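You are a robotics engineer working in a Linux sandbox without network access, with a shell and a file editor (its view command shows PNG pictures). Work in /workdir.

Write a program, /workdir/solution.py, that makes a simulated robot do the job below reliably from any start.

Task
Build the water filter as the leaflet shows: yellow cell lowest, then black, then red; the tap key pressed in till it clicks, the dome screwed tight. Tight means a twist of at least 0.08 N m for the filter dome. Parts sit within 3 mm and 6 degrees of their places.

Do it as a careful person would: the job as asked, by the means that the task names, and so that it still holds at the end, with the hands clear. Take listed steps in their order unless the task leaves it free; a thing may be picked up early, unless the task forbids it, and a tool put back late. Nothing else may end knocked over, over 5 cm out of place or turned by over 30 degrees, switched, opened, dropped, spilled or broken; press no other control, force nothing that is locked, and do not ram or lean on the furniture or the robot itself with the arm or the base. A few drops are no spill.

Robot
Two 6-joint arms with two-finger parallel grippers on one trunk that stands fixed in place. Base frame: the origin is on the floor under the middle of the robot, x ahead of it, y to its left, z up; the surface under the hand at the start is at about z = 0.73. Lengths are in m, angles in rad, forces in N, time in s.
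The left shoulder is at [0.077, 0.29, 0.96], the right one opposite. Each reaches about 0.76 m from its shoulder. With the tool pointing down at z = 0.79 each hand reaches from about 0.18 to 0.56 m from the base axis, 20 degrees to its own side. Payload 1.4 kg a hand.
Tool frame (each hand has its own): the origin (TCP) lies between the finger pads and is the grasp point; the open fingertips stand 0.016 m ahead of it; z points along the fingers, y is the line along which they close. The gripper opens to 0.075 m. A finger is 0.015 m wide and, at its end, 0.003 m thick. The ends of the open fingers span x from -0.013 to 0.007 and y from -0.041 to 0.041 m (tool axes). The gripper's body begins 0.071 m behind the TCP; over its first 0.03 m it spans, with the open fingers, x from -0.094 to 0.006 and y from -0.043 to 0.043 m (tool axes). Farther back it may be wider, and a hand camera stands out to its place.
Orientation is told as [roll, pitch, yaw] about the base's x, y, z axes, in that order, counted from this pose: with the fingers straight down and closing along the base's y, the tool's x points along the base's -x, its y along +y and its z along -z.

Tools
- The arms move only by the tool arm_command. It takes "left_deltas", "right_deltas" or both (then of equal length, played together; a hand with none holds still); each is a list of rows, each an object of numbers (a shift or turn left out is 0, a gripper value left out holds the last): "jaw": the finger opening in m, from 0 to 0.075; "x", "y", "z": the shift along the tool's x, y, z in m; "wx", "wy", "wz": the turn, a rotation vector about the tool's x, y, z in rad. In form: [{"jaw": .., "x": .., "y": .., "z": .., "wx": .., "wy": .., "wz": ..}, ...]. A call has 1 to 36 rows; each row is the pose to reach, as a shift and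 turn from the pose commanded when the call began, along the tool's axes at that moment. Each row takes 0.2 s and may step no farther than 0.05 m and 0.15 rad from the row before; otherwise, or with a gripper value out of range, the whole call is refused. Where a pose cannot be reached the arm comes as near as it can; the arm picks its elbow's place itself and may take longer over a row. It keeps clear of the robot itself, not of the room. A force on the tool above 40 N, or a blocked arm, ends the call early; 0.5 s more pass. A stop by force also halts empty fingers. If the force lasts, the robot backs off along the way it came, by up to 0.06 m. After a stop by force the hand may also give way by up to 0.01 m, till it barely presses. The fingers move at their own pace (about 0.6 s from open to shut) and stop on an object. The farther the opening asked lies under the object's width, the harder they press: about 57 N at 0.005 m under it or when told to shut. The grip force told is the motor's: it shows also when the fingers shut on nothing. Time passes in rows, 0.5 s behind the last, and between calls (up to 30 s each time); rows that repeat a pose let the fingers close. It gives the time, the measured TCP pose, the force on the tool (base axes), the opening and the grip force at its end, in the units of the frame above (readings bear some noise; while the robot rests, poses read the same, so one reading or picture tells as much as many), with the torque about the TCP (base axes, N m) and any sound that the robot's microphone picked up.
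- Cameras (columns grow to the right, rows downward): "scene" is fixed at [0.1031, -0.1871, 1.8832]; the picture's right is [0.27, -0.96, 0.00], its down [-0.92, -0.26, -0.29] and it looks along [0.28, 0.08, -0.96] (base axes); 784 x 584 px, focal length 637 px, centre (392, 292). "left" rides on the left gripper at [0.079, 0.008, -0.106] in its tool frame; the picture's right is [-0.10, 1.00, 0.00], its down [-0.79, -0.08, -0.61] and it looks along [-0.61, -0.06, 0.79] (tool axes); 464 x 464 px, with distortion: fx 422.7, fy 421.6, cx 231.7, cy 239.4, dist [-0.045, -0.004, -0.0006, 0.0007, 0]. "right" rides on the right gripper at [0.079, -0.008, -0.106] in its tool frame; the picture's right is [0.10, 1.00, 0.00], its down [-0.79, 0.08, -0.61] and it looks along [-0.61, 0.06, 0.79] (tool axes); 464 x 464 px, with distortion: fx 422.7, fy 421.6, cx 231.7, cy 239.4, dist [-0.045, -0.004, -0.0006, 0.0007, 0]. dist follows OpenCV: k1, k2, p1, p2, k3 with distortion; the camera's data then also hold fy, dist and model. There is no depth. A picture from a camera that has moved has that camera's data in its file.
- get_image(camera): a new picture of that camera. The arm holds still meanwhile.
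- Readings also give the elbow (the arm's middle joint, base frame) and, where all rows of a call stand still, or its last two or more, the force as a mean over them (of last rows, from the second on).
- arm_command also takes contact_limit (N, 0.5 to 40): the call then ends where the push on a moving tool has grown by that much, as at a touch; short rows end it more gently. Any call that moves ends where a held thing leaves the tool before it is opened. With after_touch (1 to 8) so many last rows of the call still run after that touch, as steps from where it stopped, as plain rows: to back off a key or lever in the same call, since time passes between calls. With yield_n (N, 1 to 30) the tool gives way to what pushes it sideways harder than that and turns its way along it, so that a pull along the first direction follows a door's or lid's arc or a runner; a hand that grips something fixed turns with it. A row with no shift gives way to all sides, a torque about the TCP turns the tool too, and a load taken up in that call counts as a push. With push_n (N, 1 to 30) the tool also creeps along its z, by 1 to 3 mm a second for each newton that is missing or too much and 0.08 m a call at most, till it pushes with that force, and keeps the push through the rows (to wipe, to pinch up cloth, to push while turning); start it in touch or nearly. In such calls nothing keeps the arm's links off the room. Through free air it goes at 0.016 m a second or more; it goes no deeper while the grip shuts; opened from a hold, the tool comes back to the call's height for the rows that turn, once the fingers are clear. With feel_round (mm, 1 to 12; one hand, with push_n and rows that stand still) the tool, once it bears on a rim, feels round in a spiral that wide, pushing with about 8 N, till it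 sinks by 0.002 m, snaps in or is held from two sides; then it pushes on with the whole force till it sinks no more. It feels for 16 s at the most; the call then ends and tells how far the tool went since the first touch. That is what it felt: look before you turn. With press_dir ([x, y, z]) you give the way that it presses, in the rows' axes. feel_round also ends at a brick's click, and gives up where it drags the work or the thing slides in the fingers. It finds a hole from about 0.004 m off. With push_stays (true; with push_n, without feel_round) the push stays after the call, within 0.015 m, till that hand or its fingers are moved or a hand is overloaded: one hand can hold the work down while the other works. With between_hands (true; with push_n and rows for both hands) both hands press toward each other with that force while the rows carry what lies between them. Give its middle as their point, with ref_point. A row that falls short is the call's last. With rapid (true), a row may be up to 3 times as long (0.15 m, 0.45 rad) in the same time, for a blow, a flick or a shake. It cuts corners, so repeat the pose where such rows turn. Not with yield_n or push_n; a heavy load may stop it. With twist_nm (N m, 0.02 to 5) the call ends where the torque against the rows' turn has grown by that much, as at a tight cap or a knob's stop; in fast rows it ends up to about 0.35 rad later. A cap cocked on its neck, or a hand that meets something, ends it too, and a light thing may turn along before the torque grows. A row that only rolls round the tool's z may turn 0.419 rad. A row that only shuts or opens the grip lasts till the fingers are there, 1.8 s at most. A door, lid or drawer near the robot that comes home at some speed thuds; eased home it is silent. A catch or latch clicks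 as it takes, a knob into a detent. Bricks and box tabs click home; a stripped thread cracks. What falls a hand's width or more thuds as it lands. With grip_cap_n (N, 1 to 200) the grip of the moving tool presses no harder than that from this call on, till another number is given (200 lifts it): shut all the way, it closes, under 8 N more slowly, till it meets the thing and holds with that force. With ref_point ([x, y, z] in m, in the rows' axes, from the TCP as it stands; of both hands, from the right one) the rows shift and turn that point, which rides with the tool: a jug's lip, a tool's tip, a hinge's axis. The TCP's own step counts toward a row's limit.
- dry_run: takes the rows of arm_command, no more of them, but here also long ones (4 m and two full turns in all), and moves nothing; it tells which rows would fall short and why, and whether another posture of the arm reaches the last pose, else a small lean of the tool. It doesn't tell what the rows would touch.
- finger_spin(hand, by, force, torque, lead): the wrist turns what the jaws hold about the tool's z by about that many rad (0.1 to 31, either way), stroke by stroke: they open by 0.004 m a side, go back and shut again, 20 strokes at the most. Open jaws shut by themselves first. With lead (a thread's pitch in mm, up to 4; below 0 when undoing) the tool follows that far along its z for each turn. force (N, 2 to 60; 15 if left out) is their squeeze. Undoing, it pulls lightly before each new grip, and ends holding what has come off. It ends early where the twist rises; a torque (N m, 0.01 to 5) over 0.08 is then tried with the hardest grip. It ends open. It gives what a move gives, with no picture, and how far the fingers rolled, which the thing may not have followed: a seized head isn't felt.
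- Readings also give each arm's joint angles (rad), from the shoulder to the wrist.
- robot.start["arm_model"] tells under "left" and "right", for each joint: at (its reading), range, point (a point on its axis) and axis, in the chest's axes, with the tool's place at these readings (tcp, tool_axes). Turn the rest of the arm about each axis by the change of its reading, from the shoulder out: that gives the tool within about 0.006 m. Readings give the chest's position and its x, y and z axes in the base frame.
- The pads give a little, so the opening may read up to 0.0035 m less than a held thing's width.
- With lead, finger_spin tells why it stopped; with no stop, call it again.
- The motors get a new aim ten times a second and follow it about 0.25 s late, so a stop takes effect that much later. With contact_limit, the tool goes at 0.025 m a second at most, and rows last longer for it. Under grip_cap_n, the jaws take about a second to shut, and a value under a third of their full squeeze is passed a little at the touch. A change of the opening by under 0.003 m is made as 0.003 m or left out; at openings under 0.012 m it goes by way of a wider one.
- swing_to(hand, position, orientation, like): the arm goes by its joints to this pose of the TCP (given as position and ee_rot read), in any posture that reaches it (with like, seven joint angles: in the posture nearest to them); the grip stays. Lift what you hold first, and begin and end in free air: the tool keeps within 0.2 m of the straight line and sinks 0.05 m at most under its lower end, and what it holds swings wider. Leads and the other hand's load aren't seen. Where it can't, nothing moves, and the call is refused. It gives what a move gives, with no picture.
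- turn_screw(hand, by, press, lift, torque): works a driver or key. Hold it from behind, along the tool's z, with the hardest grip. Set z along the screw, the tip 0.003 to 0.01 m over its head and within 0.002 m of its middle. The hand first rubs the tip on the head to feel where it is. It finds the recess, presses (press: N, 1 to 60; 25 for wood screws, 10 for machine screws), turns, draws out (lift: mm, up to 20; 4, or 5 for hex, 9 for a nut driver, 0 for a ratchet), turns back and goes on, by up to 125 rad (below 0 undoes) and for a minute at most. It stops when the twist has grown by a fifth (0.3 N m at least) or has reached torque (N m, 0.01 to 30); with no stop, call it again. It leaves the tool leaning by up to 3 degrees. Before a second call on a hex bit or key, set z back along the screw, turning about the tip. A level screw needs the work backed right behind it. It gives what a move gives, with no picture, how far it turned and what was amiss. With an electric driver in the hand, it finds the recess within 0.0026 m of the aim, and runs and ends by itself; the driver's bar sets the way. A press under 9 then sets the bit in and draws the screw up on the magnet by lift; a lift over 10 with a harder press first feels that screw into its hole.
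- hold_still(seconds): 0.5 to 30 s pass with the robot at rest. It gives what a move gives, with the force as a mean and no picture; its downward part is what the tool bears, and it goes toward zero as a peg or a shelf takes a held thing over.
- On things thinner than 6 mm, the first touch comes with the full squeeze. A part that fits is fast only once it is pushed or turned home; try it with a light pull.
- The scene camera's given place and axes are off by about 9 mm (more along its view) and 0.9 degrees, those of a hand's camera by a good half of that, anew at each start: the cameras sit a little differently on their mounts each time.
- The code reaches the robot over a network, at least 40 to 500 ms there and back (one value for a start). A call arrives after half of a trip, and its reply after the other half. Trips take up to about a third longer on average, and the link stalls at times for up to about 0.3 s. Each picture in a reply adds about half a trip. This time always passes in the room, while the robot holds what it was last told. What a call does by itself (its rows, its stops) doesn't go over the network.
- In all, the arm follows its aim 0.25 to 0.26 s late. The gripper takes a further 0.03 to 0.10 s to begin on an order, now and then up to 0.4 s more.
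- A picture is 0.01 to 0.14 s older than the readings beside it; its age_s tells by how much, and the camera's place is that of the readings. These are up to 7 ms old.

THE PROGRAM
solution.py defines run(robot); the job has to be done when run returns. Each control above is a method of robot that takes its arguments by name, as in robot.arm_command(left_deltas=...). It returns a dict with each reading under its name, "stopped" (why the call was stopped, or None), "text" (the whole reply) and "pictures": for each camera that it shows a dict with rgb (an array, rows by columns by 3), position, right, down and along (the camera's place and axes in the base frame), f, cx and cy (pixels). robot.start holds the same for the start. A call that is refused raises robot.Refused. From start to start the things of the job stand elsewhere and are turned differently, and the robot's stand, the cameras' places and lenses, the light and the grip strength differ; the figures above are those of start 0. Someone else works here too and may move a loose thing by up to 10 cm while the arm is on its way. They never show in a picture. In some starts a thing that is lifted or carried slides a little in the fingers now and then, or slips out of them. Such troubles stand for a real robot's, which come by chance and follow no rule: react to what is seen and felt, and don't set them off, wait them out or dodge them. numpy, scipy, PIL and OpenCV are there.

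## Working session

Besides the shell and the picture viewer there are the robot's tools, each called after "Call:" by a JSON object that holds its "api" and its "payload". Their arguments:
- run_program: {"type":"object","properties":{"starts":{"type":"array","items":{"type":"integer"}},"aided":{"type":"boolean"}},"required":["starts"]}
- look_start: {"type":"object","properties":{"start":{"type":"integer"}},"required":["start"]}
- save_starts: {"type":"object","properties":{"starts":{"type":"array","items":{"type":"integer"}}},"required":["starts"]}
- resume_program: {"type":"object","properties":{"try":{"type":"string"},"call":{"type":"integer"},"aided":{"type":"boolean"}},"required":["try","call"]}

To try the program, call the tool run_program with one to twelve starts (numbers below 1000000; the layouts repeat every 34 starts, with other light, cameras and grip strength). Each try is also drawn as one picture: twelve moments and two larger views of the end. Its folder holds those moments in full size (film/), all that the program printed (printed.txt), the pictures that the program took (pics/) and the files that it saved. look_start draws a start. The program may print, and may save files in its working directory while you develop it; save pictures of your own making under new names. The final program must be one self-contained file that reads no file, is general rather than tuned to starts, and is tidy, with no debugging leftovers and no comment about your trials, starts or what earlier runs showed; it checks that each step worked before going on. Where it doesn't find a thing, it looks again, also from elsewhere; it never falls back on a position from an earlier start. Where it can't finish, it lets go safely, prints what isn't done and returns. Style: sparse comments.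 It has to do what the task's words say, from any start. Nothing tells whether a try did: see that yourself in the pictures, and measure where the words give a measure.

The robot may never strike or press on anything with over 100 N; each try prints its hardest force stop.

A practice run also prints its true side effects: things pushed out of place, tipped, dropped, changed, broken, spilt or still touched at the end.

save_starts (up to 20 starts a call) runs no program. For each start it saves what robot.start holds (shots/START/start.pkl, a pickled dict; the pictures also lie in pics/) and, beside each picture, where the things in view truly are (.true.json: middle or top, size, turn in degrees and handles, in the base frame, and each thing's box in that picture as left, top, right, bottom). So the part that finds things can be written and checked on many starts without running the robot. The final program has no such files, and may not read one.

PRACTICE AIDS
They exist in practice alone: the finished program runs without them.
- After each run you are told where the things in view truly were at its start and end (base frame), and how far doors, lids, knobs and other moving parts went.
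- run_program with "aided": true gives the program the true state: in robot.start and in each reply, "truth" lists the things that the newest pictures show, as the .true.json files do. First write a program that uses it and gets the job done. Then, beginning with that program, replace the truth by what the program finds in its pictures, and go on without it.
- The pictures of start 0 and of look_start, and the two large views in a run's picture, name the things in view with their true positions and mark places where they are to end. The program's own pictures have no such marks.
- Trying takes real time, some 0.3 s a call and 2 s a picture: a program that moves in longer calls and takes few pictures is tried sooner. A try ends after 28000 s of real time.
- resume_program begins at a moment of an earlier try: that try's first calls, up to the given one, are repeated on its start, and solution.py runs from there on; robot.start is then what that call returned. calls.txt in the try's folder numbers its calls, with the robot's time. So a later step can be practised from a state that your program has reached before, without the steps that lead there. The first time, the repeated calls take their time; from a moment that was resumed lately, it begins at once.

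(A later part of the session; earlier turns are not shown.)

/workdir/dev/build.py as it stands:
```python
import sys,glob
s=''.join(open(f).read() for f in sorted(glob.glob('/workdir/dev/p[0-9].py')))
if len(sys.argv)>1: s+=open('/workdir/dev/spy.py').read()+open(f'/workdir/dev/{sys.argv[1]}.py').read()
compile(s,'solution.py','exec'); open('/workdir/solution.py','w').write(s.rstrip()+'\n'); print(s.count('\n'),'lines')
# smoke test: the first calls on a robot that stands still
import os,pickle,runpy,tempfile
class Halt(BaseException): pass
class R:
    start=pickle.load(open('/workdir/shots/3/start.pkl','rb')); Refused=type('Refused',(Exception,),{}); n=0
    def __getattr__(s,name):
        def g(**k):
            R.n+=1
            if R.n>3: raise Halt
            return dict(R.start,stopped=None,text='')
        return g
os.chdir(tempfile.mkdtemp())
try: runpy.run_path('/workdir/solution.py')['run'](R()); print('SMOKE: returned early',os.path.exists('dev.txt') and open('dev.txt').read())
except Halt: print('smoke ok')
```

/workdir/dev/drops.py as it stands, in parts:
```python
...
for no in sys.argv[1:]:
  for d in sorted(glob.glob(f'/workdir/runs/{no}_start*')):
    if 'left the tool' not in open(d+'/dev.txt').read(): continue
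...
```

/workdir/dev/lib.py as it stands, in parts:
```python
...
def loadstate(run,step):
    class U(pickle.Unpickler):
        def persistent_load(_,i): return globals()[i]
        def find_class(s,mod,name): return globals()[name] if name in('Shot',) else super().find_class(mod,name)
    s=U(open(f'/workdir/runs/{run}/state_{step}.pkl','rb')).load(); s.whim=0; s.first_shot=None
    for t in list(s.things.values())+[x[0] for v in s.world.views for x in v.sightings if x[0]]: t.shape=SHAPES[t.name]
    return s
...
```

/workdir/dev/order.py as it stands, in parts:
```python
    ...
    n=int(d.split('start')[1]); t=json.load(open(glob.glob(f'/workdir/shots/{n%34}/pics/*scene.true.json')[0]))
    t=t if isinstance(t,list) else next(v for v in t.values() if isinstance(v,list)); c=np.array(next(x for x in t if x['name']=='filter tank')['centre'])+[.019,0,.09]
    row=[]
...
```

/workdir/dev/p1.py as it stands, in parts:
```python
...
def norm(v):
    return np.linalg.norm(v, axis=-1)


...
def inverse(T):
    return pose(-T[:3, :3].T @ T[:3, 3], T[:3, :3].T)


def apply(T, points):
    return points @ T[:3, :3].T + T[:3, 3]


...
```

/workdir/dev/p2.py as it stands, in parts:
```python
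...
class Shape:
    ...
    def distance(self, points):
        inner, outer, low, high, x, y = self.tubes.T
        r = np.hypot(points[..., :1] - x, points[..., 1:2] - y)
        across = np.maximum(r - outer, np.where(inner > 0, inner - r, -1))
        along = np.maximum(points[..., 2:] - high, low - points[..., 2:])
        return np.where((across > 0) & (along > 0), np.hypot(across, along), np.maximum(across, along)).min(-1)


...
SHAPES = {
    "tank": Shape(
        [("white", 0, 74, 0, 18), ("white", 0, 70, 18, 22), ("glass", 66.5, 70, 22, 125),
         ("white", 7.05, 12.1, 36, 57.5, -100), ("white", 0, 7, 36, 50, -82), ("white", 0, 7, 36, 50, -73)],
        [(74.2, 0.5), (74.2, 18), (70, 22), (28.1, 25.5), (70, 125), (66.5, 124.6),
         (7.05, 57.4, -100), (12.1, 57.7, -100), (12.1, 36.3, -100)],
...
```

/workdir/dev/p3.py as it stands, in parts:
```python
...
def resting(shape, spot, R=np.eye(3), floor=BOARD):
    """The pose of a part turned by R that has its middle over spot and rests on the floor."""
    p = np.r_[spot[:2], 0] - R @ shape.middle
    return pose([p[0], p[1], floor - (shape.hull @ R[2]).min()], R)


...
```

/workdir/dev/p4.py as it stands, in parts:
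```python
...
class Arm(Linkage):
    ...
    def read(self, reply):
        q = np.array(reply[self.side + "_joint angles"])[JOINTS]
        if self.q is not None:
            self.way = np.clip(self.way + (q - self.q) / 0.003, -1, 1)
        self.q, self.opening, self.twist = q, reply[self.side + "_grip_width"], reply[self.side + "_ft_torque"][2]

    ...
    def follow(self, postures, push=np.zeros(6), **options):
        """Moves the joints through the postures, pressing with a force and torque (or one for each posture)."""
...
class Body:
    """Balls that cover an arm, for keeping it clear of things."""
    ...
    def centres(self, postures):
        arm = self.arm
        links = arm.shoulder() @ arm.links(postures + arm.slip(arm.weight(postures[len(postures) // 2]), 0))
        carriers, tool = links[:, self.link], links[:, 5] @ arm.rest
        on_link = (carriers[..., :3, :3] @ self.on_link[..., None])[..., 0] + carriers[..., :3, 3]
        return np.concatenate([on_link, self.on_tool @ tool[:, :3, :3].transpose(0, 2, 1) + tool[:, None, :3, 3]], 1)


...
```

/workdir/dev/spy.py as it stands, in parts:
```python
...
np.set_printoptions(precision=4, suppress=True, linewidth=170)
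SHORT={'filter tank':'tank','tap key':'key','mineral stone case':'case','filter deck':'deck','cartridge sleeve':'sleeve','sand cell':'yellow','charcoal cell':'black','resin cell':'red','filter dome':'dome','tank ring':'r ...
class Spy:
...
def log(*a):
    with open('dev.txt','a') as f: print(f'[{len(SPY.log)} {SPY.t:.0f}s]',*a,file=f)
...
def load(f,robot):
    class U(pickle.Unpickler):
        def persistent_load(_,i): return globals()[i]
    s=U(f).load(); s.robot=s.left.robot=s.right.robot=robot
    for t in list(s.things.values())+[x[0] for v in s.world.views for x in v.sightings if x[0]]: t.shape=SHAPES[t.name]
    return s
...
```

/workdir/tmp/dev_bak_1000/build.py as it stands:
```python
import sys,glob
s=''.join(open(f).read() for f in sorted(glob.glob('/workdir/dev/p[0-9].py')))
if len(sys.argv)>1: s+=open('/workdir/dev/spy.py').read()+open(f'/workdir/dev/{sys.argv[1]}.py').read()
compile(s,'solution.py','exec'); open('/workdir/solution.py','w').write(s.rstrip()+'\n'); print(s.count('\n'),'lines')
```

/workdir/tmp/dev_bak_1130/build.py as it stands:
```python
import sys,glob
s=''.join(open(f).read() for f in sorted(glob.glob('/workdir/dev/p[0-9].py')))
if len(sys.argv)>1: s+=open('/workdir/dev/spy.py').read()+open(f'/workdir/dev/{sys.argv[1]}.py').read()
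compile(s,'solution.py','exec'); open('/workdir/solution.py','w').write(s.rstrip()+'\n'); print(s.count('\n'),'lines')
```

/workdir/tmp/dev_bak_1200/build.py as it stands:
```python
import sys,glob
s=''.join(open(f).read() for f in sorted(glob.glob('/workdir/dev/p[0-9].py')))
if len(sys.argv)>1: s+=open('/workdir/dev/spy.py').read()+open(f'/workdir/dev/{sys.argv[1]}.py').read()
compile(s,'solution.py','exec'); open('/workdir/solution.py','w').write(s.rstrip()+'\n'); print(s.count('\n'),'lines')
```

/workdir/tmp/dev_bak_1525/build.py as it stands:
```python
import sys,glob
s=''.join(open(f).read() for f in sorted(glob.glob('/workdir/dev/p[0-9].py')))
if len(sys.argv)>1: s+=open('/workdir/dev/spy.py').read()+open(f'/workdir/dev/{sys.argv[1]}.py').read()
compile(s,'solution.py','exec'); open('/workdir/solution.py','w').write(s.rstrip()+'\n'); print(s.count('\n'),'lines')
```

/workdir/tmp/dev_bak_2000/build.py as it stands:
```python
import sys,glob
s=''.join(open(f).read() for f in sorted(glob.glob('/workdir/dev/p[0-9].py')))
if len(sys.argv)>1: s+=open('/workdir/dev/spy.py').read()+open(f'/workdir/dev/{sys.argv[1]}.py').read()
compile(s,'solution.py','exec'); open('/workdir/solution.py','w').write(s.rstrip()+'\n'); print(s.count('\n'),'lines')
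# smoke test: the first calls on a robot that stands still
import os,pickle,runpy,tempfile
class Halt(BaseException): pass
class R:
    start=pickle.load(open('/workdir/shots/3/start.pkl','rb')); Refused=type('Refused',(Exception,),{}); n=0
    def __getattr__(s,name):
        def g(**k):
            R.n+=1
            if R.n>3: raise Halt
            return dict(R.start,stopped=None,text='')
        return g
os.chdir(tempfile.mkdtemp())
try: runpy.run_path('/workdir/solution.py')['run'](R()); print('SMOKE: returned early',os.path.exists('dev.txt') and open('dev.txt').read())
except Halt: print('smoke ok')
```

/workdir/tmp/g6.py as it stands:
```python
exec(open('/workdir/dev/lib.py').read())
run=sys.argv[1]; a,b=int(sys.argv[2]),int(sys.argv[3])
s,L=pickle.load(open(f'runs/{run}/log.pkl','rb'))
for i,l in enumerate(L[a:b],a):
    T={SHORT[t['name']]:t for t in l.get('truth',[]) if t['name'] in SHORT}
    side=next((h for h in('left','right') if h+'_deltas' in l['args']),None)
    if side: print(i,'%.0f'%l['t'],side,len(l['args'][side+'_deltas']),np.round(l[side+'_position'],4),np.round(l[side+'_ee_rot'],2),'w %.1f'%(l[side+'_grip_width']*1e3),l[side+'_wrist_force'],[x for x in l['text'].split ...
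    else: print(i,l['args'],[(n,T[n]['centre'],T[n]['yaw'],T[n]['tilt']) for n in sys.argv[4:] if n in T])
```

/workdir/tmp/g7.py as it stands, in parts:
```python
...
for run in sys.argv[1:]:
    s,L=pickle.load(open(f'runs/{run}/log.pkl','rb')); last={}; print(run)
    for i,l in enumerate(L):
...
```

```bash
cd /workdir; cat > dev/knock.py <<'E'
# knock.py RUNNO..: things that moved while they were not the step's part
import sys,glob,pickle,numpy as np
SHORT={'filter tank':'tank','tap key':'key','mineral stone case':'case','filter deck':'deck','cartridge sleeve':'sleeve','sand cell':'yellow','charcoal cell':'black','resin cell':'red','filter dome':'dome','tank ring':'ring','tank lid':'lid'}
ORDER=['','key','case','deck','sleeve','yellow','black','red','dome','ring','lid']
for no in sys.argv[1:]:
  for d in sorted(glob.glob(f'/workdir/runs/{no}_start*')):
    try: s,L=pickle.load(open(d+'/log.pkl','rb'))
    except Exception: continue
    last={}
    for i,l in enumerate([dict(s,tag='')]+L,-1):
        for t in l.get('truth',[]):
            n=SHORT.get(t['name'],t['name']); c=np.array(t['centre']); k=ORDER.index(l['tag']) if l['tag'] in ORDER else 0
            if n in last:
                c0,k0,i0=last[n]; m=np.linalg.norm(c-c0)*1e3
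                if m>3.5 and not(n in ORDER and k0<=ORDER.index(n)<=k): print(d.split('/')[-1],n,'moved %.0f mm'%m,'between calls',i0,i,l['tag'])
            last[n]=(c,k,i)
E
python dev/knock.py 026 027 028 029; python dev/build.py x7
```

```text
026_start318 black moved 4 mm between calls 201 202 red
026_start322 red moved 5 mm between calls 297 298 dome
026_start323 red moved 4 mm between calls 237 238 dome
027_start311 sleeve moved 4 mm between calls 233 234 dome
027_start311 red moved 4 mm between calls 233 234 dome
027_start319 sleeve moved 4 mm between calls 180 181 black
027_start327 sleeve moved 4 mm between calls 220 221 dome
027_start327 yellow moved 4 mm between calls 220 221 dome
027_start327 red moved 4 mm between calls 220 221 dome
027_start328 dome moved 69 mm between calls 177 178 yellow
027_start328 red moved 4 mm between calls 268 269 dome
027_start329 black moved 4 mm between calls 208 209 dome
028_start400 lid moved 34 mm between calls 19 20 
028_start400 lid moved 16 mm between calls 20 21 
028_start400 lid moved 8 mm between calls 21 22 
028_start403 red moved 5 mm between calls 247 248 dome
028_start407 tank moved 27 mm between calls 75 76 key
029_start407 dome moved 51 mm between calls 36 37 key
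029_start408 red moved 4 mm between calls 238 239 dome
029_start411 yellow moved 4 mm between calls 203 204 black
029_start412 yellow moved 4 mm between calls 205 206 black
029_start413 red moved 4 mm between calls 240 241 dome
2277 lines
cpu 27
smoke ok
```

```bash
cd /workdir; python tmp/g6.py 028_start400 17 25 lid; echo; python tmp/g6.py 029_start407 34 44 dome key; echo; python tmp/g6.py 027_start328 172 181 dome yellow; cat > tmp/g8.py <<'E'
exec(open('/workdir/dev/lib.py').read())
for run,name,a,b,step in (('028_start400','lid',17,23,'key'),('029_start407','dome',35,39,'key'),('027_start328','dome',174,180,'yellow')):
    s,L=pickle.load(open(f'runs/{run}/log.pkl','rb')); FO=pickle.load(open(f'runs/{run}/follow.pkl','rb')); B=loadstate(run,step)
    c=[t['centre'] for l in [s]+L[:a+1] for t in l.get('truth',[]) if SHORT.get(t['name'])==name][-1]
    tk=[t['centre'] for t in s['truth'] if t['name']=='filter tank'][0]
    T=resting(SHAPES[name],np.array(c)+B.things['tank'].middle-tk-[.019,0,0])
    for f in FO:
        if a<=f['i']<=b:
            arm=getattr(B,f['side']); Q=np.vstack([np.linspace(p,q,5) for p,q in itertools.pairwise([f['q0'],*f['P']])]); body=Body(arm,L[f['i']][f['side']+'_grip_width'])
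            d=SHAPES[name].distance(apply(inverse(T),body.centres(Q)))-body.radii
            print(run,f['i'],f['side'],'min clearance mm %.0f'%(d.min()*1e3))
E
python tmp/g8.py
```

```text
17 {'camera': 'left'} [('lid', [0.365, -0.353, 0.761], -79.0, 0)]
18 64 left 13 [0.2597 0.3825 1.1951] [ 0.01 -0.89  0.39] w 75.0 [0.5, 0.3, -1.3] []
19 {'camera': 'right'} [('lid', [0.365, -0.353, 0.761], -79.0, 0)]
20 68 right 16 [ 0.4283 -0.3819  0.8479] [ 0.14 -0.7   1.32] w 75.0 [-2.3, 1.4, 0.5] []
21 {'camera': 'right'} [('lid', [0.358, -0.303, 0.762], -85.0, 0)]
22 72 right 10 [ 0.4184 -0.2935  0.9082] [-0.19  0.23  1.37] w 75.0 [2.8, 0.8, -0.1] []
23 {'camera': 'right'} [('lid', [0.356, -0.295, 0.761], -85.0, 0)]
24 77 right 20 [ 0.3519 -0.0595  0.9472] [ 0.13 -0.23 -1.05] w 75.0 [0.5, 0.6, -0.7] []

34 101 right 12 [ 0.309  -0.3726  1.0428] [-0.   -0.27 -0.28] w 75.0 [0.2, 0.1, 1.4] []
35 {'camera': 'scene'} [('dome', [0.272, -0.138, 0.771], 83.0, 0), ('key', [0.285, -0.083, 0.752], 8.0, 108)]
36 105 right 4 [ 0.3073 -0.3718  1.0431] [-0.   -0.27 -0.28] w 31.8 [0.0, 0.3, -0.3] []
37 108 right 16 [ 0.279  -0.0871  0.8024] [-0.16 -0.26  1.7 ] w 31.8 [1.3, 0.5, 1.1] []
38 {'camera': 'right'} [('dome', [0.322, -0.147, 0.771], 82.0, 0), ('key', [0.285, -0.083, 0.752], 8.0, 108)]
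39 111 right 7 [ 0.2871 -0.0878  0.7611] [-0.16 -0.26  1.7 ] w 31.8 [-0.9, -0.1, 0.9] []
40 113 right 7 [ 0.2862 -0.0853  0.7606] [-0.16 -0.26  1.7 ] w 31.8 [-0.8, 0.0, 1.4] []
41 115 right 5 [ 0.2862 -0.085   0.7607] [-0.16 -0.26  1.7 ] w 12.5 [-0.5, -0.6, -0.1] []
42 116 right 3 [ 0.2848 -0.0848  0.7912] [-0.16 -0.26  1.7 ] w 12.5 [0.0, -1.4, -1.9] []
43 {'camera': 'right'} [('dome', [0.322, -0.147, 0.771], 82.0, 0), ('key', [0.285, -0.084, 0.782], 8.0, 107)]

172 410 right 21 [ 0.4751 -0.006   0.9023] [ 0.02 -0.44  0.52] w 47.0 [0.6, -0.9, 6.5] []
173 411 right 4 [ 0.4743 -0.0062  0.9025] [ 0.02 -0.44  0.52] w 61.0 [0.1, 0.3, 0.1] []
174 414 right 7 [ 0.4755 -0.0085  0.9817] [ 0.03 -0.43  0.52] w 61.0 [-4.1, -2.2, -2.2] []
175 {'camera': 'right'} [('dome', [0.536, -0.415, 0.771], -140.0, 0), ('yellow', [0.556, -0.33, 0.752], 46.0, 0)]
176 418 right 14 [ 0.3189 -0.4221  1.09  ] [ 0.   -0.65 -0.44] w 61.0 [1.1, -0.1, 0.7] []
177 {'camera': 'scene'} [('dome', [0.536, -0.415, 0.771], -140.0, 0), ('yellow', [0.556, -0.33, 0.752], 46.0, 0)]
178 423 right 12 [ 0.5499 -0.3256  0.801 ] [ 0.02 -0.47 -0.01] w 57.0 [-2.2, -1.0, 0.5] []
179 {'camera': 'right'} [('dome', [0.481, -0.373, 0.771], -145.0, 0), ('yellow', [0.556, -0.33, 0.752], 46.0, 0)]
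180 426 right 6 [ 0.5522 -0.3306  0.7627] [ 0.01 -0.48 -0.01] w 57.0 [-0.2, 0.1, 0.8] []
028_start400 18 left min clearance mm 370
028_start400 20 right min clearance mm 61
028_start400 22 right min clearance mm 58
029_start407 37 right min clearance mm 27
029_start407 39 right min clearance mm 21
027_start328 174 right min clearance mm 371
027_start328 176 right min clearance mm 289
027_start328 178 right min clearance mm 30
027_start328 180 right min clearance mm 16
```

Call:
{"api": "run_program", "payload": {"starts": [415,416,417,418,419,420,421,422,423,424], "aided": true}}

```text
start 415: the program ran to its end; ended at 891 s after 398 calls; force stops 0; side effects: none; picture: runs/030_start415/film.png
truly, at the start (base frame, m): mineral stone case middle [0.483, 0.204, 0.765], turned -4.0 degrees; filter deck middle [0.335, 0.225, 0.755], turned -90.0 degrees; cartridge sleeve middle [0.544, 0.342, 0.774], turned 83.0 degrees; sand cell middle [0.55, -0.324, 0.752], turned -154.0 degrees; charcoal cell middle [0.317, -0.127, 0.752], turned 60.0 degrees; resin cell middle [0.452, -0.172, 0.752], turned 21.0 degrees; tank ring middle [0.365, 0.436, 0.784], turned -172.0 degrees; tank lid middle [0.301, -0.293, 0.761], turned 150.0 degrees; tap key middle [0.288, -0.074, 0.752], turned -114.0 degrees; filter dome middle [0.253, 0.018, 0.771], turned -55.0 degrees; filter tank middle [0.411, 0.05, 0.804], turned -90.0 degrees; teak board middle [0.41, 0.05, 0.742], turned -90.0 degrees
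truly, at the end (base frame, m): mineral stone case middle [0.431, 0.05, 0.787], turned -19.0 degrees; filter deck middle [0.431, 0.051, 0.872], turned -137.0 degrees; tank ring middle [0.43, 0.05, 0.914], turned 129.0 degrees; tank lid middle [0.431, 0.051, 0.968], turned 136.0 degrees; tap key middle [0.331, 0.05, 0.804], turned 89.0 degrees; filter dome middle [0.431, 0.051, 0.907], turned -56.0 degrees
cpu 153

start 416: the program ran to its end; ended at 844 s after 407 calls; force stops 0; side effects: none; picture: runs/030_start416/film.png
truly, at the start (base frame, m): mineral stone case middle [0.293, -0.053, 0.765], turned 148.0 degrees; filter deck middle [0.385, 0.175, 0.755], turned -90.0 degrees; cartridge sleeve middle [0.568, 0.181, 0.774], turned -122.0 degrees; sand cell middle [0.558, -0.402, 0.752], turned -170.0 degrees; charcoal cell middle [0.525, -0.154, 0.752], turned -12.0 degrees; resin cell middle [0.577, -0.137, 0.752], turned -166.0 degrees; tank ring middle [0.427, 0.37, 0.784], turned -145.0 degrees; tank lid middle [0.376, -0.371, 0.761], turned -107.0 degrees; tap key middle [0.55, -0.319, 0.752], turned -97.0 degrees; filter dome middle [0.367, -0.178, 0.771], turned -63.0 degrees; filter tank middle [0.461, 0.0, 0.804], turned -90.0 degrees; teak board middle [0.46, 0.0, 0.742], turned -90.0 degrees; red checked towel middle [0.424, -0.737, 0.751], its own corners [[0.417, -0.645, 0.731], [0.355, -0.778, 0.731], [0.43, -0.826, 0.741], [0.454, -0.665, 0.731]], 25% lying open; wooden tray middle [-0.02, -0.615, 0.741], turned 0.0 degrees
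truly, at the end (base frame, m): mineral stone case middle [0.48, -0.001, 0.787], turned 103.0 degrees; filter deck middle [0.482, -0.001, 0.872], turned -134.0 degrees; tank ring middle [0.48, -0.001, 0.914], turned 176.0 degrees; tank lid middle [0.48, 0.0, 0.968], turned -62.0 degrees; tap key middle [0.38, 0.0, 0.804], turned 89.0 degrees; filter dome middle [0.482, -0.001, 0.907], turned -120.0 degrees
cpu 125

start 417: the program ran to its end; ended at 822 s after 446 calls; force stops 0; side effects: none; picture: runs/030_start417/film.png
truly, at the start (base frame, m): mineral stone case middle [0.586, 0.165, 0.765], turned -117.0 degrees; filter deck middle [0.355, 0.222, 0.755], turned 23.0 degrees; cartridge sleeve middle [0.285, 0.059, 0.774], turned 100.0 degrees; sand cell middle [0.591, -0.38, 0.752], turned -19.0 degrees; charcoal cell middle [0.58, -0.131, 0.752], turned 73.0 degrees; resin cell middle [0.514, -0.443, 0.746], turned 22.0 degrees; tank ring middle [0.413, 0.409, 0.784], turned 85.0 degrees; tank lid middle [0.337, -0.304, 0.761], turned 120.0 degrees; tap key middle [0.447, -0.146, 0.752], turned -35.0 degrees; filter dome middle [0.562, -0.198, 0.771], turned 81.0 degrees; filter tank middle [0.461, 0.0, 0.804], turned -90.0 degrees; teak board middle [0.46, 0.0, 0.742], turned -90.0 degrees; red checked towel middle [0.424, -0.737, 0.751], its own corners [[0.417, -0.645, 0.731], [0.355, -0.778, 0.731], [0.431, -0.826, 0.741], [0.454, -0.665, 0.731]], 25% lying open; wooden tray middle [-0.02, -0.615, 0.741], turned 0.0 degrees
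truly, at the end (base frame, m): mineral stone case middle [0.48, 0.0, 0.787], turned -133.0 degrees; filter deck middle [0.48, 0.001, 0.872], turned -19.0 degrees; tank ring middle [0.48, 0.001, 0.914], turned -23.0 degrees; tank lid middle [0.481, 0.001, 0.968], turned 121.0 degrees; tap key middle [0.38, 0.0, 0.804], turned 92.0 degrees; filter dome middle [0.48, 0.001, 0.907], turned 41.0 degrees
the yellow slipped out of the fingers; trying again
cpu 156

start 418: the program ran to its end; ended at 987 s after 446 calls; force stops 0; side effects: none; picture: runs/030_start418/film.png
truly, at the start (base frame, m): mineral stone case middle [0.377, 0.372, 0.765], turned -114.0 degrees; filter deck middle [0.385, 0.175, 0.755], turned -90.0 degrees; cartridge sleeve middle [0.569, 0.221, 0.774], turned 180.0 degrees; sand cell middle [0.568, -0.42, 0.752], turned -125.0 degrees; charcoal cell middle [0.599, -0.216, 0.752], turned 165.0 degrees; resin cell middle [0.332, -0.231, 0.752], turned 57.0 degrees; tank ring middle [0.558, 0.363, 0.784], turned -116.0 degrees; tank lid middle [0.385, -0.375, 0.761], turned 170.0 degrees; tap key middle [0.564, -0.345, 0.752], turned -177.0 degrees; filter dome middle [0.296, -0.144, 0.771], turned 102.0 degrees; filter tank middle [0.461, 0.0, 0.804], turned -90.0 degrees; teak board middle [0.46, 0.0, 0.742], turned -90.0 degrees; red checked towel middle [0.424, -0.737, 0.751], its own corners [[0.417, -0.645, 0.731], [0.355, -0.778, 0.731], [0.43, -0.826, 0.741], [0.454, -0.665, 0.731]], 25% lying open; wooden tray middle [-0.02, -0.615, 0.741], turned 0.0 degrees
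truly, at the end (base frame, m): mineral stone case middle [0.479, 0.0, 0.787], turned -159.0 degrees; filter deck middle [0.479, 0.001, 0.872], turned -136.0 degrees; tank ring middle [0.479, 0.0, 0.914], turned -157.0 degrees; tank lid middle [0.48, 0.0, 0.968], turned -147.0 degrees; tap key middle [0.38, 0.0, 0.804], turned 91.0 degrees; filter dome middle [0.479, 0.001, 0.907], turned 11.0 degrees
the sleeve is not where it was; trying again
cpu 145

start 419: the program ran to its end; ended at 996 s after 433 calls; force stops 0; side effects: none; picture: runs/030_start419/film.png
truly, at the start (base frame, m): mineral stone case middle [0.344, -0.028, 0.765], turned 107.0 degrees; filter deck middle [0.435, 0.225, 0.755], turned -90.0 degrees; cartridge sleeve middle [0.606, 0.206, 0.774], turned 14.0 degrees; sand cell middle [0.615, -0.218, 0.752], turned 176.0 degrees; charcoal cell middle [0.413, -0.104, 0.752], turned 171.0 degrees; resin cell middle [0.571, -0.391, 0.747], turned -171.0 degrees; tank ring middle [0.595, 0.397, 0.784], turned -83.0 degrees; tank lid middle [0.399, -0.318, 0.761], turned -72.0 degrees; tap key middle [0.356, -0.101, 0.752], turned 117.0 degrees; filter dome middle [0.485, -0.113, 0.771], turned 17.0 degrees; filter tank middle [0.511, 0.05, 0.804], turned -90.0 degrees; teak board middle [0.51, 0.05, 0.742], turned -90.0 degrees; wooden tray middle [0.03, -0.565, 0.741], turned 0.0 degrees; red checked towel middle [0.474, -0.687, 0.751], its own corners [[0.467, -0.595, 0.731], [0.405, -0.728, 0.731], [0.481, -0.776, 0.741], [0.504, -0.615, 0.731]], 25% lying open
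truly, at the end (base frame, m): mineral stone case middle [0.53, 0.049, 0.787], turned -178.0 degrees; filter deck middle [0.531, 0.049, 0.872], turned -134.0 degrees; tank ring middle [0.53, 0.049, 0.914], turned -116.0 degrees; tank lid middle [0.531, 0.05, 0.968], turned -42.0 degrees; tap key middle [0.431, 0.049, 0.804], turned 89.0 degrees; filter dome middle [0.531, 0.049, 0.907], turned -28.0 degrees
cpu 156

start 420: the program ran to its end; ended at 779 s after 408 calls; force stops 0; side effects: none; picture: runs/030_start420/film.png
truly, at the start (base frame, m): mineral stone case middle [0.57, 0.196, 0.765], turned -21.0 degrees; filter deck middle [0.385, 0.225, 0.755], turned -90.0 degrees; cartridge sleeve middle [0.564, 0.275, 0.774], turned -171.0 degrees; sand cell middle [0.541, -0.362, 0.752], turned 48.0 degrees; charcoal cell middle [0.598, -0.14, 0.752], turned -80.0 degrees; resin cell middle [0.329, 0.046, 0.752], turned -153.0 degrees; tank ring middle [0.409, 0.436, 0.784], turned -23.0 degrees; tank lid middle [0.393, -0.362, 0.761], turned -69.0 degrees; tap key middle [0.348, -0.183, 0.752], turned 34.0 degrees; filter dome middle [0.308, -0.088, 0.771], turned -64.0 degrees; filter tank middle [0.461, 0.05, 0.804], turned -90.0 degrees; teak board middle [0.46, 0.05, 0.742], turned -90.0 degrees; red checked towel middle [0.424, -0.687, 0.751], its own corners [[0.417, -0.595, 0.731], [0.355, -0.728, 0.731], [0.43, -0.776, 0.741], [0.454, -0.615, 0.731]], 25% lying open
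truly, at the end (base frame, m): mineral stone case middle [0.48, 0.05, 0.787], turned -36.0 degrees; filter deck middle [0.481, 0.05, 0.872], turned -121.0 degrees; tank ring middle [0.48, 0.05, 0.914], turned -81.0 degrees; tank lid middle [0.481, 0.051, 0.968], turned -8.0 degrees; tap key middle [0.381, 0.05, 0.804], turned 89.0 degrees; filter dome middle [0.481, 0.05, 0.907], turned -139.0 degrees; red checked towel middle [0.424, -0.687, 0.751], its own corners [[0.417, -0.595, 0.731], [0.355, -0.728, 0.731], [0.43, -0.776, 0.741], [0.454, -0.615, 0.731]], 25% lying open
the black is not where it was; trying again
cpu 143

start 421: the program ran to its end; ended at 891 s after 434 calls; force stops 0; side effects: none; picture: runs/030_start421/film.png
truly, at the start (base frame, m): mineral stone case middle [0.52, 0.14, 0.765], turned -90.0 degrees; filter deck middle [0.385, 0.175, 0.755], turned -90.0 degrees; cartridge sleeve middle [0.548, 0.212, 0.774], turned 102.0 degrees; sand cell middle [0.6, -0.352, 0.752], turned -102.0 degrees; charcoal cell middle [0.426, -0.185, 0.752], turned 101.0 degrees; resin cell middle [0.31, -0.133, 0.752], turned 169.0 degrees; tank ring middle [0.485, 0.364, 0.784], turned -94.0 degrees; tank lid middle [0.367, -0.324, 0.761], turned -178.0 degrees; tap key middle [0.604, -0.277, 0.752], turned -56.0 degrees; filter dome middle [0.527, -0.387, 0.771], turned 28.0 degrees; filter tank middle [0.461, 0.0, 0.804], turned -90.0 degrees; teak board middle [0.46, 0.0, 0.742], turned -90.0 degrees; red checked towel middle [0.424, -0.737, 0.751], its own corners [[0.417, -0.645, 0.731], [0.355, -0.778, 0.731], [0.43, -0.826, 0.741], [0.454, -0.665, 0.731]], 25% lying open
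truly, at the end (base frame, m): mineral stone case middle [0.479, -0.001, 0.787], turned -105.0 degrees; filter deck middle [0.48, 0.0, 0.872], turned -120.0 degrees; tank ring middle [0.479, 0.0, 0.914], turned -138.0 degrees; tank lid middle [0.479, 0.001, 0.968], turned -118.0 degrees; tap key middle [0.38, 0.0, 0.804], turned 91.0 degrees; filter dome middle [0.48, 0.0, 0.907], turned 13.0 degrees; wooden tray middle [-0.02, -0.615, 0.741], turned 0.0 degrees; red checked towel middle [0.424, -0.737, 0.751], its own corners [[0.417, -0.645, 0.731], [0.355, -0.778, 0.731], [0.43, -0.826, 0.741], [0.454, -0.665, 0.731]], 25% lying open
the sleeve slipped out of the fingers; trying again
cpu 158

start 422: the program ran to its end; ended at 844 s after 404 calls; force stops 0; side effects: none; picture: runs/030_start422/film.png
truly, at the start (base frame, m): mineral stone case middle [0.499, 0.295, 0.765], turned 114.0 degrees; filter deck middle [0.332, 0.285, 0.755], turned 11.0 degrees; cartridge sleeve middle [0.544, 0.375, 0.774], turned -78.0 degrees; sand cell middle [0.479, -0.127, 0.752], turned 158.0 degrees; charcoal cell middle [0.416, -0.054, 0.752], turned -134.0 degrees; resin cell middle [0.374, -0.313, 0.752], turned 37.0 degrees; tank ring middle [0.42, 0.473, 0.784], turned -2.0 degrees; tank lid middle [0.314, -0.19, 0.761], turned 89.0 degrees; tap key middle [0.511, -0.257, 0.752], turned 139.0 degrees; filter dome middle [0.252, 0.041, 0.771], turned 57.0 degrees; filter tank middle [0.411, 0.1, 0.804], turned -90.0 degrees; teak board middle [0.41, 0.1, 0.742], turned -90.0 degrees; red checked towel middle [0.374, -0.637, 0.751], its own corners [[0.367, -0.545, 0.731], [0.305, -0.678, 0.731], [0.38, -0.726, 0.741], [0.404, -0.565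, 0.731]], 25% lying open
truly, at the end (base frame, m): mineral stone case middle [0.43, 0.1, 0.787], turned 84.0 degrees; filter deck middle [0.431, 0.1, 0.872], turned -30.0 degrees; tank ring middle [0.429, 0.1, 0.914], turned -45.0 degrees; tank lid middle [0.429, 0.1, 0.968], turned 180.0 degrees; tap key middle [0.33, 0.1, 0.804], turned 90.0 degrees; filter dome middle [0.431, 0.1, 0.907], turned -105.0 degrees; red checked towel middle [0.374, -0.637, 0.751], its own corners [[0.367, -0.545, 0.731], [0.305, -0.678, 0.731], [0.38, -0.726, 0.741], [0.404, -0.565, 0.731]], 25% lying open
cpu 129

start 423: the program ran to its end; ended at 1139 s after 516 calls; force stops 0; side effects: none; picture: runs/030_start423/film.png
truly, at the start (base frame, m): mineral stone case middle [0.496, 0.249, 0.765], turned 88.0 degrees; filter deck middle [0.335, 0.225, 0.755], turned -90.0 degrees; cartridge sleeve middle [0.54, 0.341, 0.774], turned 12.0 degrees; sand cell middle [0.517, -0.312, 0.752], turned -81.0 degrees; charcoal cell middle [0.536, -0.257, 0.752], turned 174.0 degrees; resin cell middle [0.265, 0.052, 0.752], turned 128.0 degrees; tank ring middle [0.303, 0.422, 0.784], turned 163.0 degrees; tank lid middle [0.32, -0.311, 0.761], turned 22.0 degrees; tap key middle [0.424, -0.11, 0.752], turned 50.0 degrees; filter dome middle [0.312, -0.1, 0.771], turned -49.0 degrees; filter tank middle [0.411, 0.05, 0.804], turned -90.0 degrees; teak board middle [0.41, 0.05, 0.742], turned -90.0 degrees; red checked towel middle [0.374, -0.687, 0.751], its own corners [[0.367, -0.595, 0.731], [0.305, -0.728, 0.731], [0.38, -0.776, 0.741], [0.404, -0.615, 0.731]], 25% lying open; filter leaflet middle [0.691, -0.26, 0.863], turned -90.0 degrees
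truly, at the end (base frame, m): mineral stone case middle [0.43, 0.049, 0.787], turned -52.0 degrees; filter deck middle [0.431, 0.05, 0.872], turned -112.0 degrees; tank ring middle [0.429, 0.05, 0.914], turned 74.0 degrees; tank lid middle [0.429, 0.05, 0.968], turned 126.0 degrees; tap key middle [0.33, 0.05, 0.804], turned 90.0 degrees; filter dome middle [0.431, 0.05, 0.907], turned -124.0 degrees; filter tank middle [0.411, 0.05, 0.804], turned -90.0 degrees; wooden tray middle [-0.07, -0.565, 0.741], turned 0.0 degrees; teak board middle [0.41, 0.05, 0.742], turned -90.0 degrees; red checked towel middle [0.374, -0.687, 0.751], its own corners [[0.367, -0.595, 0.731], [0.305, -0.728, 0.731], [0.38, -0.776, 0.741], [0.404, -0.615, 0.731]], 25% lying open
the case slipped out of the fingers; trying again
the case did not come to lie well in the fingers; trying again
the deck slipped out of the fingers; trying again
cpu 290

start 424: the program ran to its end; ended at 734 s after 401 calls; force stops 0; side effects: none; picture: runs/030_start424/film.png
truly, at the start (base frame, m): mineral stone case middle [0.589, 0.306, 0.765], turned -81.0 degrees; filter deck middle [0.385, 0.175, 0.755], turned -90.0 degrees; cartridge sleeve middle [0.545, 0.13, 0.774], turned 99.0 degrees; sand cell middle [0.607, -0.086, 0.752], turned -171.0 degrees; charcoal cell middle [0.581, -0.259, 0.752], turned -176.0 degrees; resin cell middle [0.446, -0.189, 0.752], turned -132.0 degrees; tank ring middle [0.366, 0.362, 0.784], turned 141.0 degrees; tank lid middle [0.385, -0.31, 0.761], turned -90.0 degrees; tap key middle [0.505, -0.417, 0.752], turned 176.0 degrees; filter dome middle [0.298, -0.183, 0.771], turned -114.0 degrees; filter tank middle [0.461,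 0.0, 0.804], turned -90.0 degrees; teak board middle [0.46, 0.0, 0.742], turned -90.0 degrees; red checked towel middle [0.424, -0.737, 0.751], its own corners [[0.417, -0.645, 0.731], [0.355, -0.778, 0.731], [0.43, -0.826, 0.741], [0.454, -0.665, 0.731]], 25% lying open
truly, at the end (base frame, m): mineral stone case middle [0.48, 0.001, 0.787], turned -110.0 degrees; filter deck middle [0.48, 0.001, 0.872], turned -108.0 degrees; tank ring middle [0.479, 0.0, 0.914], turned 98.0 degrees; tank lid middle [0.48, 0.0, 0.968], turned -60.0 degrees; tap key middle [0.38, 0.0, 0.804], turned 89.0 degrees; filter dome middle [0.48, 0.001, 0.907], turned 169.0 degrees
cpu 135
```

```bash
cd /workdir; python dev/sumry.py 030 5 | grep -v "ring .*SLID"; python dev/knock.py 030 | grep -v " [45] mm"; grep -A32 "== case" runs/030_start423/dev.txt | cut -c1-170
```

```text
## 030_start415 calls 398 tank moved [1. 0.] 0.0 key yaw 89.0 ok 
   key [75 198s] enter lean 0.25 depth 9.5 short 0.4 [-0.4 0.3 2.4 -5. ]
   red [201 467s] gauge 1 SLID [-0.1 -0.1 -0.2 7.4 12.4 -6.9]
## 030_start416 calls 407 tank moved [0. 0.] 0.0 key yaw 89.0 ok 
## 030_start417 calls 446 tank moved [0. 0.] 0.0 key yaw 92.0 ok 
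   yellow [170 338s] [stop] stopped in row 6 (right hand): the held thing left the tool; the commanded pose is now the measured one
   yellow [170 338s] FAIL in fit : the yellow slipped out of the fingers @ ['fit:2052', 'insert:1950', 'travel:1279', '_follow:2223']
## 030_start418 calls 446 tank moved [0. 0.] 0.0 key yaw 91.0 ok 
   sleeve [137 316s] FAIL in pick : the sleeve is not where it was @ ['pick:1619']
   ring [392 862s] enter lean 0.05 depth 7.7 short 5.8 [-1.9 5.3 19.6 10.3]
## 030_start419 calls 433 tank moved [ 1. -1.] 0.0 key yaw 89.0 ok 
## 030_start420 calls 408 tank moved [1. 0.] 0.0 key yaw 89.0 ok 
   key [43 109s] gauge 1 SLID [ 2.6 0.2 -8.6 56.6 -184.9 2.3]
   black [168 325s] FAIL in pick : the black is not where it was @ ['pick:1619']
## 030_start421 calls 434 tank moved [ 0. -1.] 0.0 key yaw 91.0 ok 
   sleeve [132 280s] [stop] stopped in row 5 (left hand): the held thing left the tool; the commanded pose is now the measured one
   sleeve [132 280s] FAIL in fit : the sleeve slipped out of the fingers @ ['fit:2052', 'insert:1950', 'travel:1279', '_follow:2223']
## 030_start422 calls 404 tank moved [ 0. -1.] 0.0 key yaw 90.0 OFF [('yellow', [-3.0, -2.0, -0.0], 0)]
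## 030_start423 calls 516 tank moved [0. 0.] 0.0 key yaw 90.0 ok 
   case [92 200s] [stop] stopped in row 8 (left hand): the held thing left the tool; the commanded pose is now the measured one
   case [92 200s] [txt] heard: thud
   case [92 200s] FAIL in fit : the case slipped out of the fingers @ ['fit:2052', 'insert:1950', 'travel:1279', '_follow:2223']
   case [133 395s] gauge 1 SLID [ 5.7 -0.5 16.7 13.9 102.7 -5.7]
   case [136 402s] FAIL in hand_over : the case did not come to lie well in the fingers @ ['hand_over:1888', 'grasp:1634', 'pinch:1630']
## 030_start424 calls 401 tank moved [0. 0.] 0.0 key yaw 89.0 ok 
   key [77 170s] enter lean 0.25 depth 9.5 short -0.0 [ 0.2 -0.2 -0.9 -2.3]
030_start415 black moved 6 mm between calls 209 210 red
030_start417 red moved 84 mm between calls 37 38 
030_start424 ring moved 30 mm between calls 5 6 
[81 180s] == case
[90 197s]  pick case left awk 0.38 w 12.6/12.6 [0.5 0.  3.4]
[92 200s]    [stop] stopped in row 8 (left hand): the held thing left the tool; the commanded pose is now the measured one
[92 200s]    [txt] heard: thud
[92 200s]   FAIL in fit : the case slipped out of the fingers @ ['fit:2052', 'insert:1950', 'travel:1279', '_follow:2223']
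[99 215s]  inspect case [0.395 0.53  0.762] False False ([42, 91, -42], 129, 78.0)
[107 279s]  inspect case [0.466 0.155 0.762] False False ([42, 91, -42], 129, 78.0)
[115 336s]  inspect case [0.304 0.458 0.762] False False ([42, 91, -42], 129, 78.0)
[119 365s]  inspect case [0.533 0.086 0.742] True ('tilt 131', array([ 42.2,  91.7, -43.5])) ([42, 91, -42], 129, 78.0)
[124 380s]  pick case left awk 0.00 w 52.6/52.6 [-0.6  0.4  3.1]
[133 395s]   gauge 1 SLID [  5.7  -0.5  16.7  13.9 102.7  -5.7]
[136 402s]   FAIL in hand_over : the case did not come to lie well in the fingers @ ['hand_over:1888', 'grasp:1634', 'pinch:1630']
[141 416s]   gauge 1  [ -5.4   0.3 -17.4 -19.6  -9.8   9.8]
[145 423s]  put down case [0.435 0.332 0.762] tilt 2.31
[152 447s]  inspect case [0.433 0.331 0.759] True ('tilt 131', array([ 10. , 286. , -44.1])) ([9, 286, -42], 129, 91.0)
[158 464s]  pick case left awk 0.00 w 53.3/53.3 [0.4 0.4 1.6]
[177 499s]  handed over w 12.6 [-0.   0.3  0.8 -8.8 -6.5  2.5]
[182 508s]   gauge 1  [ -2.    0.2  -0.5  -7.7 -96.3   1.5]
[187 520s]  enter lean 0 depth 3.5 short 0.6 [-0.7  0.9  0.  -4.7]
[190 524s]  check case True [-0.6 -0.8  0.   1.7 -0.6] true ([-1, -1, -17], 0, -52.0)
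[190 524s] == deck
[199 542s]  pick deck left awk 0.25 w 48.6/48.6 [1.  1.3 0.9]
[201 546s]    [stop] stopped in row 7 (left hand): the held thing left the tool; the commanded pose is now the measured one
[201 546s]    [txt] heard: thud
[201 546s]   FAIL in fit : the deck slipped out of the fingers @ ['fit:2052', 'insert:1950', 'travel:1279', '_follow:2223']
[210 564s]  inspect deck [0.376 0.202 0.755] True ('tilt 0', array([-45.6, 156.9, -49.2])) ([-46, 157, -49], 0, -80.0)
[215 574s]  pick deck left awk 0.25 w 48.6/48.6 [0.7 0.7 4. ]
[227 596s]  enter lean 0 depth 8.0 short -0.2 [ 0.3 -0.1 -3.1  3.5]
[230 599s]  check deck True [0.3 0.3 0.  1.  3.3] true ([0, 0, 68], 0, -95.0)
[230 599s] == sleeve
[240 620s]  pick sleeve left awk 0.38 w 47.2/47.5 [1.2 0.5 9.8]
[247 634s]  enter lean 0 depth 52.3 short 0.2 [-3.1  2.4 10.1  9.1]
[250 638s]  check sleeve True [-1.5  1.   0.8  5.8  3.6] true ([-2, 1, 62], 0, -17.0)
```

```bash
cd /workdir; sed -i "s/^for run,name,a,b,step in .*/for run,name,a,b,step in (('030_start417','red',35,40,'key'),('030_start424','ring',3,9,'key')):/" tmp/g8.py; python tmp/g8.py; python tmp/g6.py 030_start417 33 46 red; python tmp/g6.py 030_start424 3 10 ring;  head -5 runs/030_start417/dev.txt; grep -A14 "== ring" runs/030_start418/dev.txt; grep -h -A8 "== ring" runs/0{26,27,28,29,30}*/dev.txt | grep enter | awk '{print $5}' | sort | uniq -c
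```

```text
030_start417 36 right min clearance mm 107
030_start417 38 right min clearance mm 51
030_start417 40 right min clearance mm 48
030_start424 4 left min clearance mm 130
030_start424 6 left min clearance mm 51
030_start424 8 left min clearance mm 42
33 {'camera': 'right'} [('red', [0.514, -0.443, 0.746], 22.0, 30)]
34 94 right 12 [ 0.2917 -0.4908  1.1002] [-0.   -0.68 -0.69] w 74.9 [-0.4, 1.0, -1.2] []
35 {'camera': 'scene'} [('red', [0.514, -0.443, 0.746], 22.0, 30)]
36 97 right 9 [ 0.4495 -0.4508  0.8695] [ 0.24 -0.1  -0.7 ] w 74.9 [-1.3, 1.0, 0.8] []
37 {'camera': 'right'} [('red', [0.514, -0.443, 0.746], 22.0, 30)]
38 106 right 10 [ 0.5156 -0.4259  0.8237] [ 0.12 -0.18 -1.74] w 74.9 [2.0, -0.6, 0.2] []
39 {'camera': 'right'} [('red', [0.446, -0.492, 0.74], 41.0, 0)]
40 113 right 6 [ 0.4139 -0.5023  0.833 ] [ 0.24  0.31 -1.9 ] w 74.9 [1.6, -1.7, -0.7] []
41 {'camera': 'right'} [('red', [0.446, -0.492, 0.74], 41.0, 0)]
42 122 right 13 [ 0.2909 -0.486   1.1054] [-0.   -0.69 -0.68] w 74.9 [-0.8, -0.1, -1.9] []
43 {'camera': 'scene'} [('red', [0.446, -0.492, 0.74], 41.0, 0)]
44 126 right 4 [ 0.2908 -0.486   1.1053] [-0.   -0.69 -0.68] w 31.9 [0.1, -0.4, 1.3] []
45 130 right 15 [ 0.4611 -0.1386  0.8107] [ 0.15 -0.34  0.95] w 31.9 [-2.6, -0.6, 0.3] []
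3 {'camera': 'left'} [('ring', [0.366, 0.362, 0.784], 141.0, 0)]
4 38 left 13 [0.3475 0.1481 0.8931] [-0.08 -0.62  1.16] w 75.0 [0.0, 0.4, 0.5] []
5 {'camera': 'left'} [('ring', [0.366, 0.362, 0.784], 141.0, 0)]
6 41 left 8 [0.3538 0.2555 0.8834] [ 0.22 -0.49  0.44] w 75.0 [2.4, -1.1, -0.6] []
7 {'camera': 'left'} [('ring', [0.383, 0.337, 0.784], 141.0, 0)]
8 46 left 17 [0.4172 0.2718 0.8669] [ 0.09 -0.57 -1.33] w 75.0 [0.3, -1.3, 0.0] []
9 {'camera': 'left'} [('ring', [0.383, 0.337, 0.784], 141.0, 0)]
[42 113s]  inspect red [ 0.509 -0.443  0.74 ] True ('tilt 0', array([ -33.6, -493. ,  -64.5])) ([-34, -492, -64], 0, 41.0)
[42 113s] survey missing []
[42 113s] == key
[54 142s]  pick key right awk 0.27 w 12.5/12.5 [-0.1  1.6  1.2]
[60 154s]   gauge 2  [ -1.    0.6   1.4 -10.4  46.3  -4. ]
[361 784s] == ring
[371 808s]  pick ring left awk 0.62 w 3.2/3.2 [ 0.8 -0.2  7.7]
[372 808s]   gauge 1  [ 2.1  0.3 -1.7 -9.   1.3 -5.3]
[384 841s]  enter lean 0 depth 7.7 short 4.8 [-1.3  2.4  9.7 10.9]
[392 862s]  enter lean 0.05 depth 7.7 short 5.8 [-1.9  5.3 19.6 10.3]
[396 867s]   gauge 2  [ 1.1 -0.3 -1.  -2.5 -1.4 -8.2]
[403 890s]  enter lean 0 depth 7.7 short -1.3 [ 1.5 -0.2  6.2  4.4]
[409 903s]  check ring True [ 0.1 -1.2  0.6 -1.5  0.8] true ([0, 0, 110], 0, -157.0)
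[409 903s] == lid
[417 921s]  pick lid right awk 0.62 w 24.5/24.5 [-2.   0.2 -4.9]
[430 950s]  enter lean 0 depth 8.0 short -0.0 [-0.6  0.7 -3.9  8.4]
[437 963s]  check lid True [ 2.   0.3 -1.5 -4.3  2.9] true ([0, 0, 164], 0, -147.0)
[444 981s]  astray 0.8 looks [2, 1, 2] lid [0.1 0.8] [0, 0, 164] ring [-0.4 -0.1] [-1, 0, 110]
     90 0
      2 0.05
```

```bash
cd /workdir; python dev/build.py; awk 'length>120' solution.py; python dev/lint.py; python -m pyflakes solution.py 2>&1 | head; grep -n "#" solution.py | grep -v "# ------"; grep -n "open(\|pickle\|truth\|print(" solution.py; grep -n "\.doubt" solution.py | head -20; wc solution.py
```

```text
2182 lines
smoke ok
unused local light __init__
unused local mixed __init__
unused local strength maps
unused local kernel maps
unused local match landmarks
unused local middle overlapped
unused local joint holds
unused local height odd_holds
unused local width odd_holds
unused local pads gauge
unused local spot landing
unused local R landing
unused local start shove
unused local goal rate_puts
unused local away mouth_is_clear
longest line 120 lines 2182
python3.13: No module named pyflakes
145:    # joint offsets, shift and tilt of the shoulder, shift and turn of the camera, extra flex
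681:LEDGES = {"tank": (22, 120), "deck": (12.8, 15), "ring": (0, 80), "lid": (13, 13)}  # for a small part, for a wide one
1501:SPARE_GRIPS = {"case": (10, 54.6), "sleeve": (25, 41.2), "dome": (28, 57)}  # height and width
2067:                print(f"{trouble}; trying again")
2181:        print(f"Stopped: {trouble}. Not done: {', '.join(name for name in STEPS if name not in builder.built)}.")
410:        self.evidence, self.doubt = evidence, doubt
696:        self.spread = self.doubt = doubt
794:            self.doubt = np.linalg.inv(H)
795:            step = -self.doubt @ b
801:                thing.pose, thing.doubt = nudged(thing.pose, step[slot]), self.doubt[np.ix_(slot, slot)]
813:            extra = extra + thing.doubt
814:        return J @ self.doubt[np.ix_(slot, slot)] @ J.T + extra
829:        doubt = L @ self.doubt[np.ix_(slot, slot)] @ L.T + np.diag(self.FIT_NOISE ** 2) * 4
  2182  13600 110126 solution.py
```

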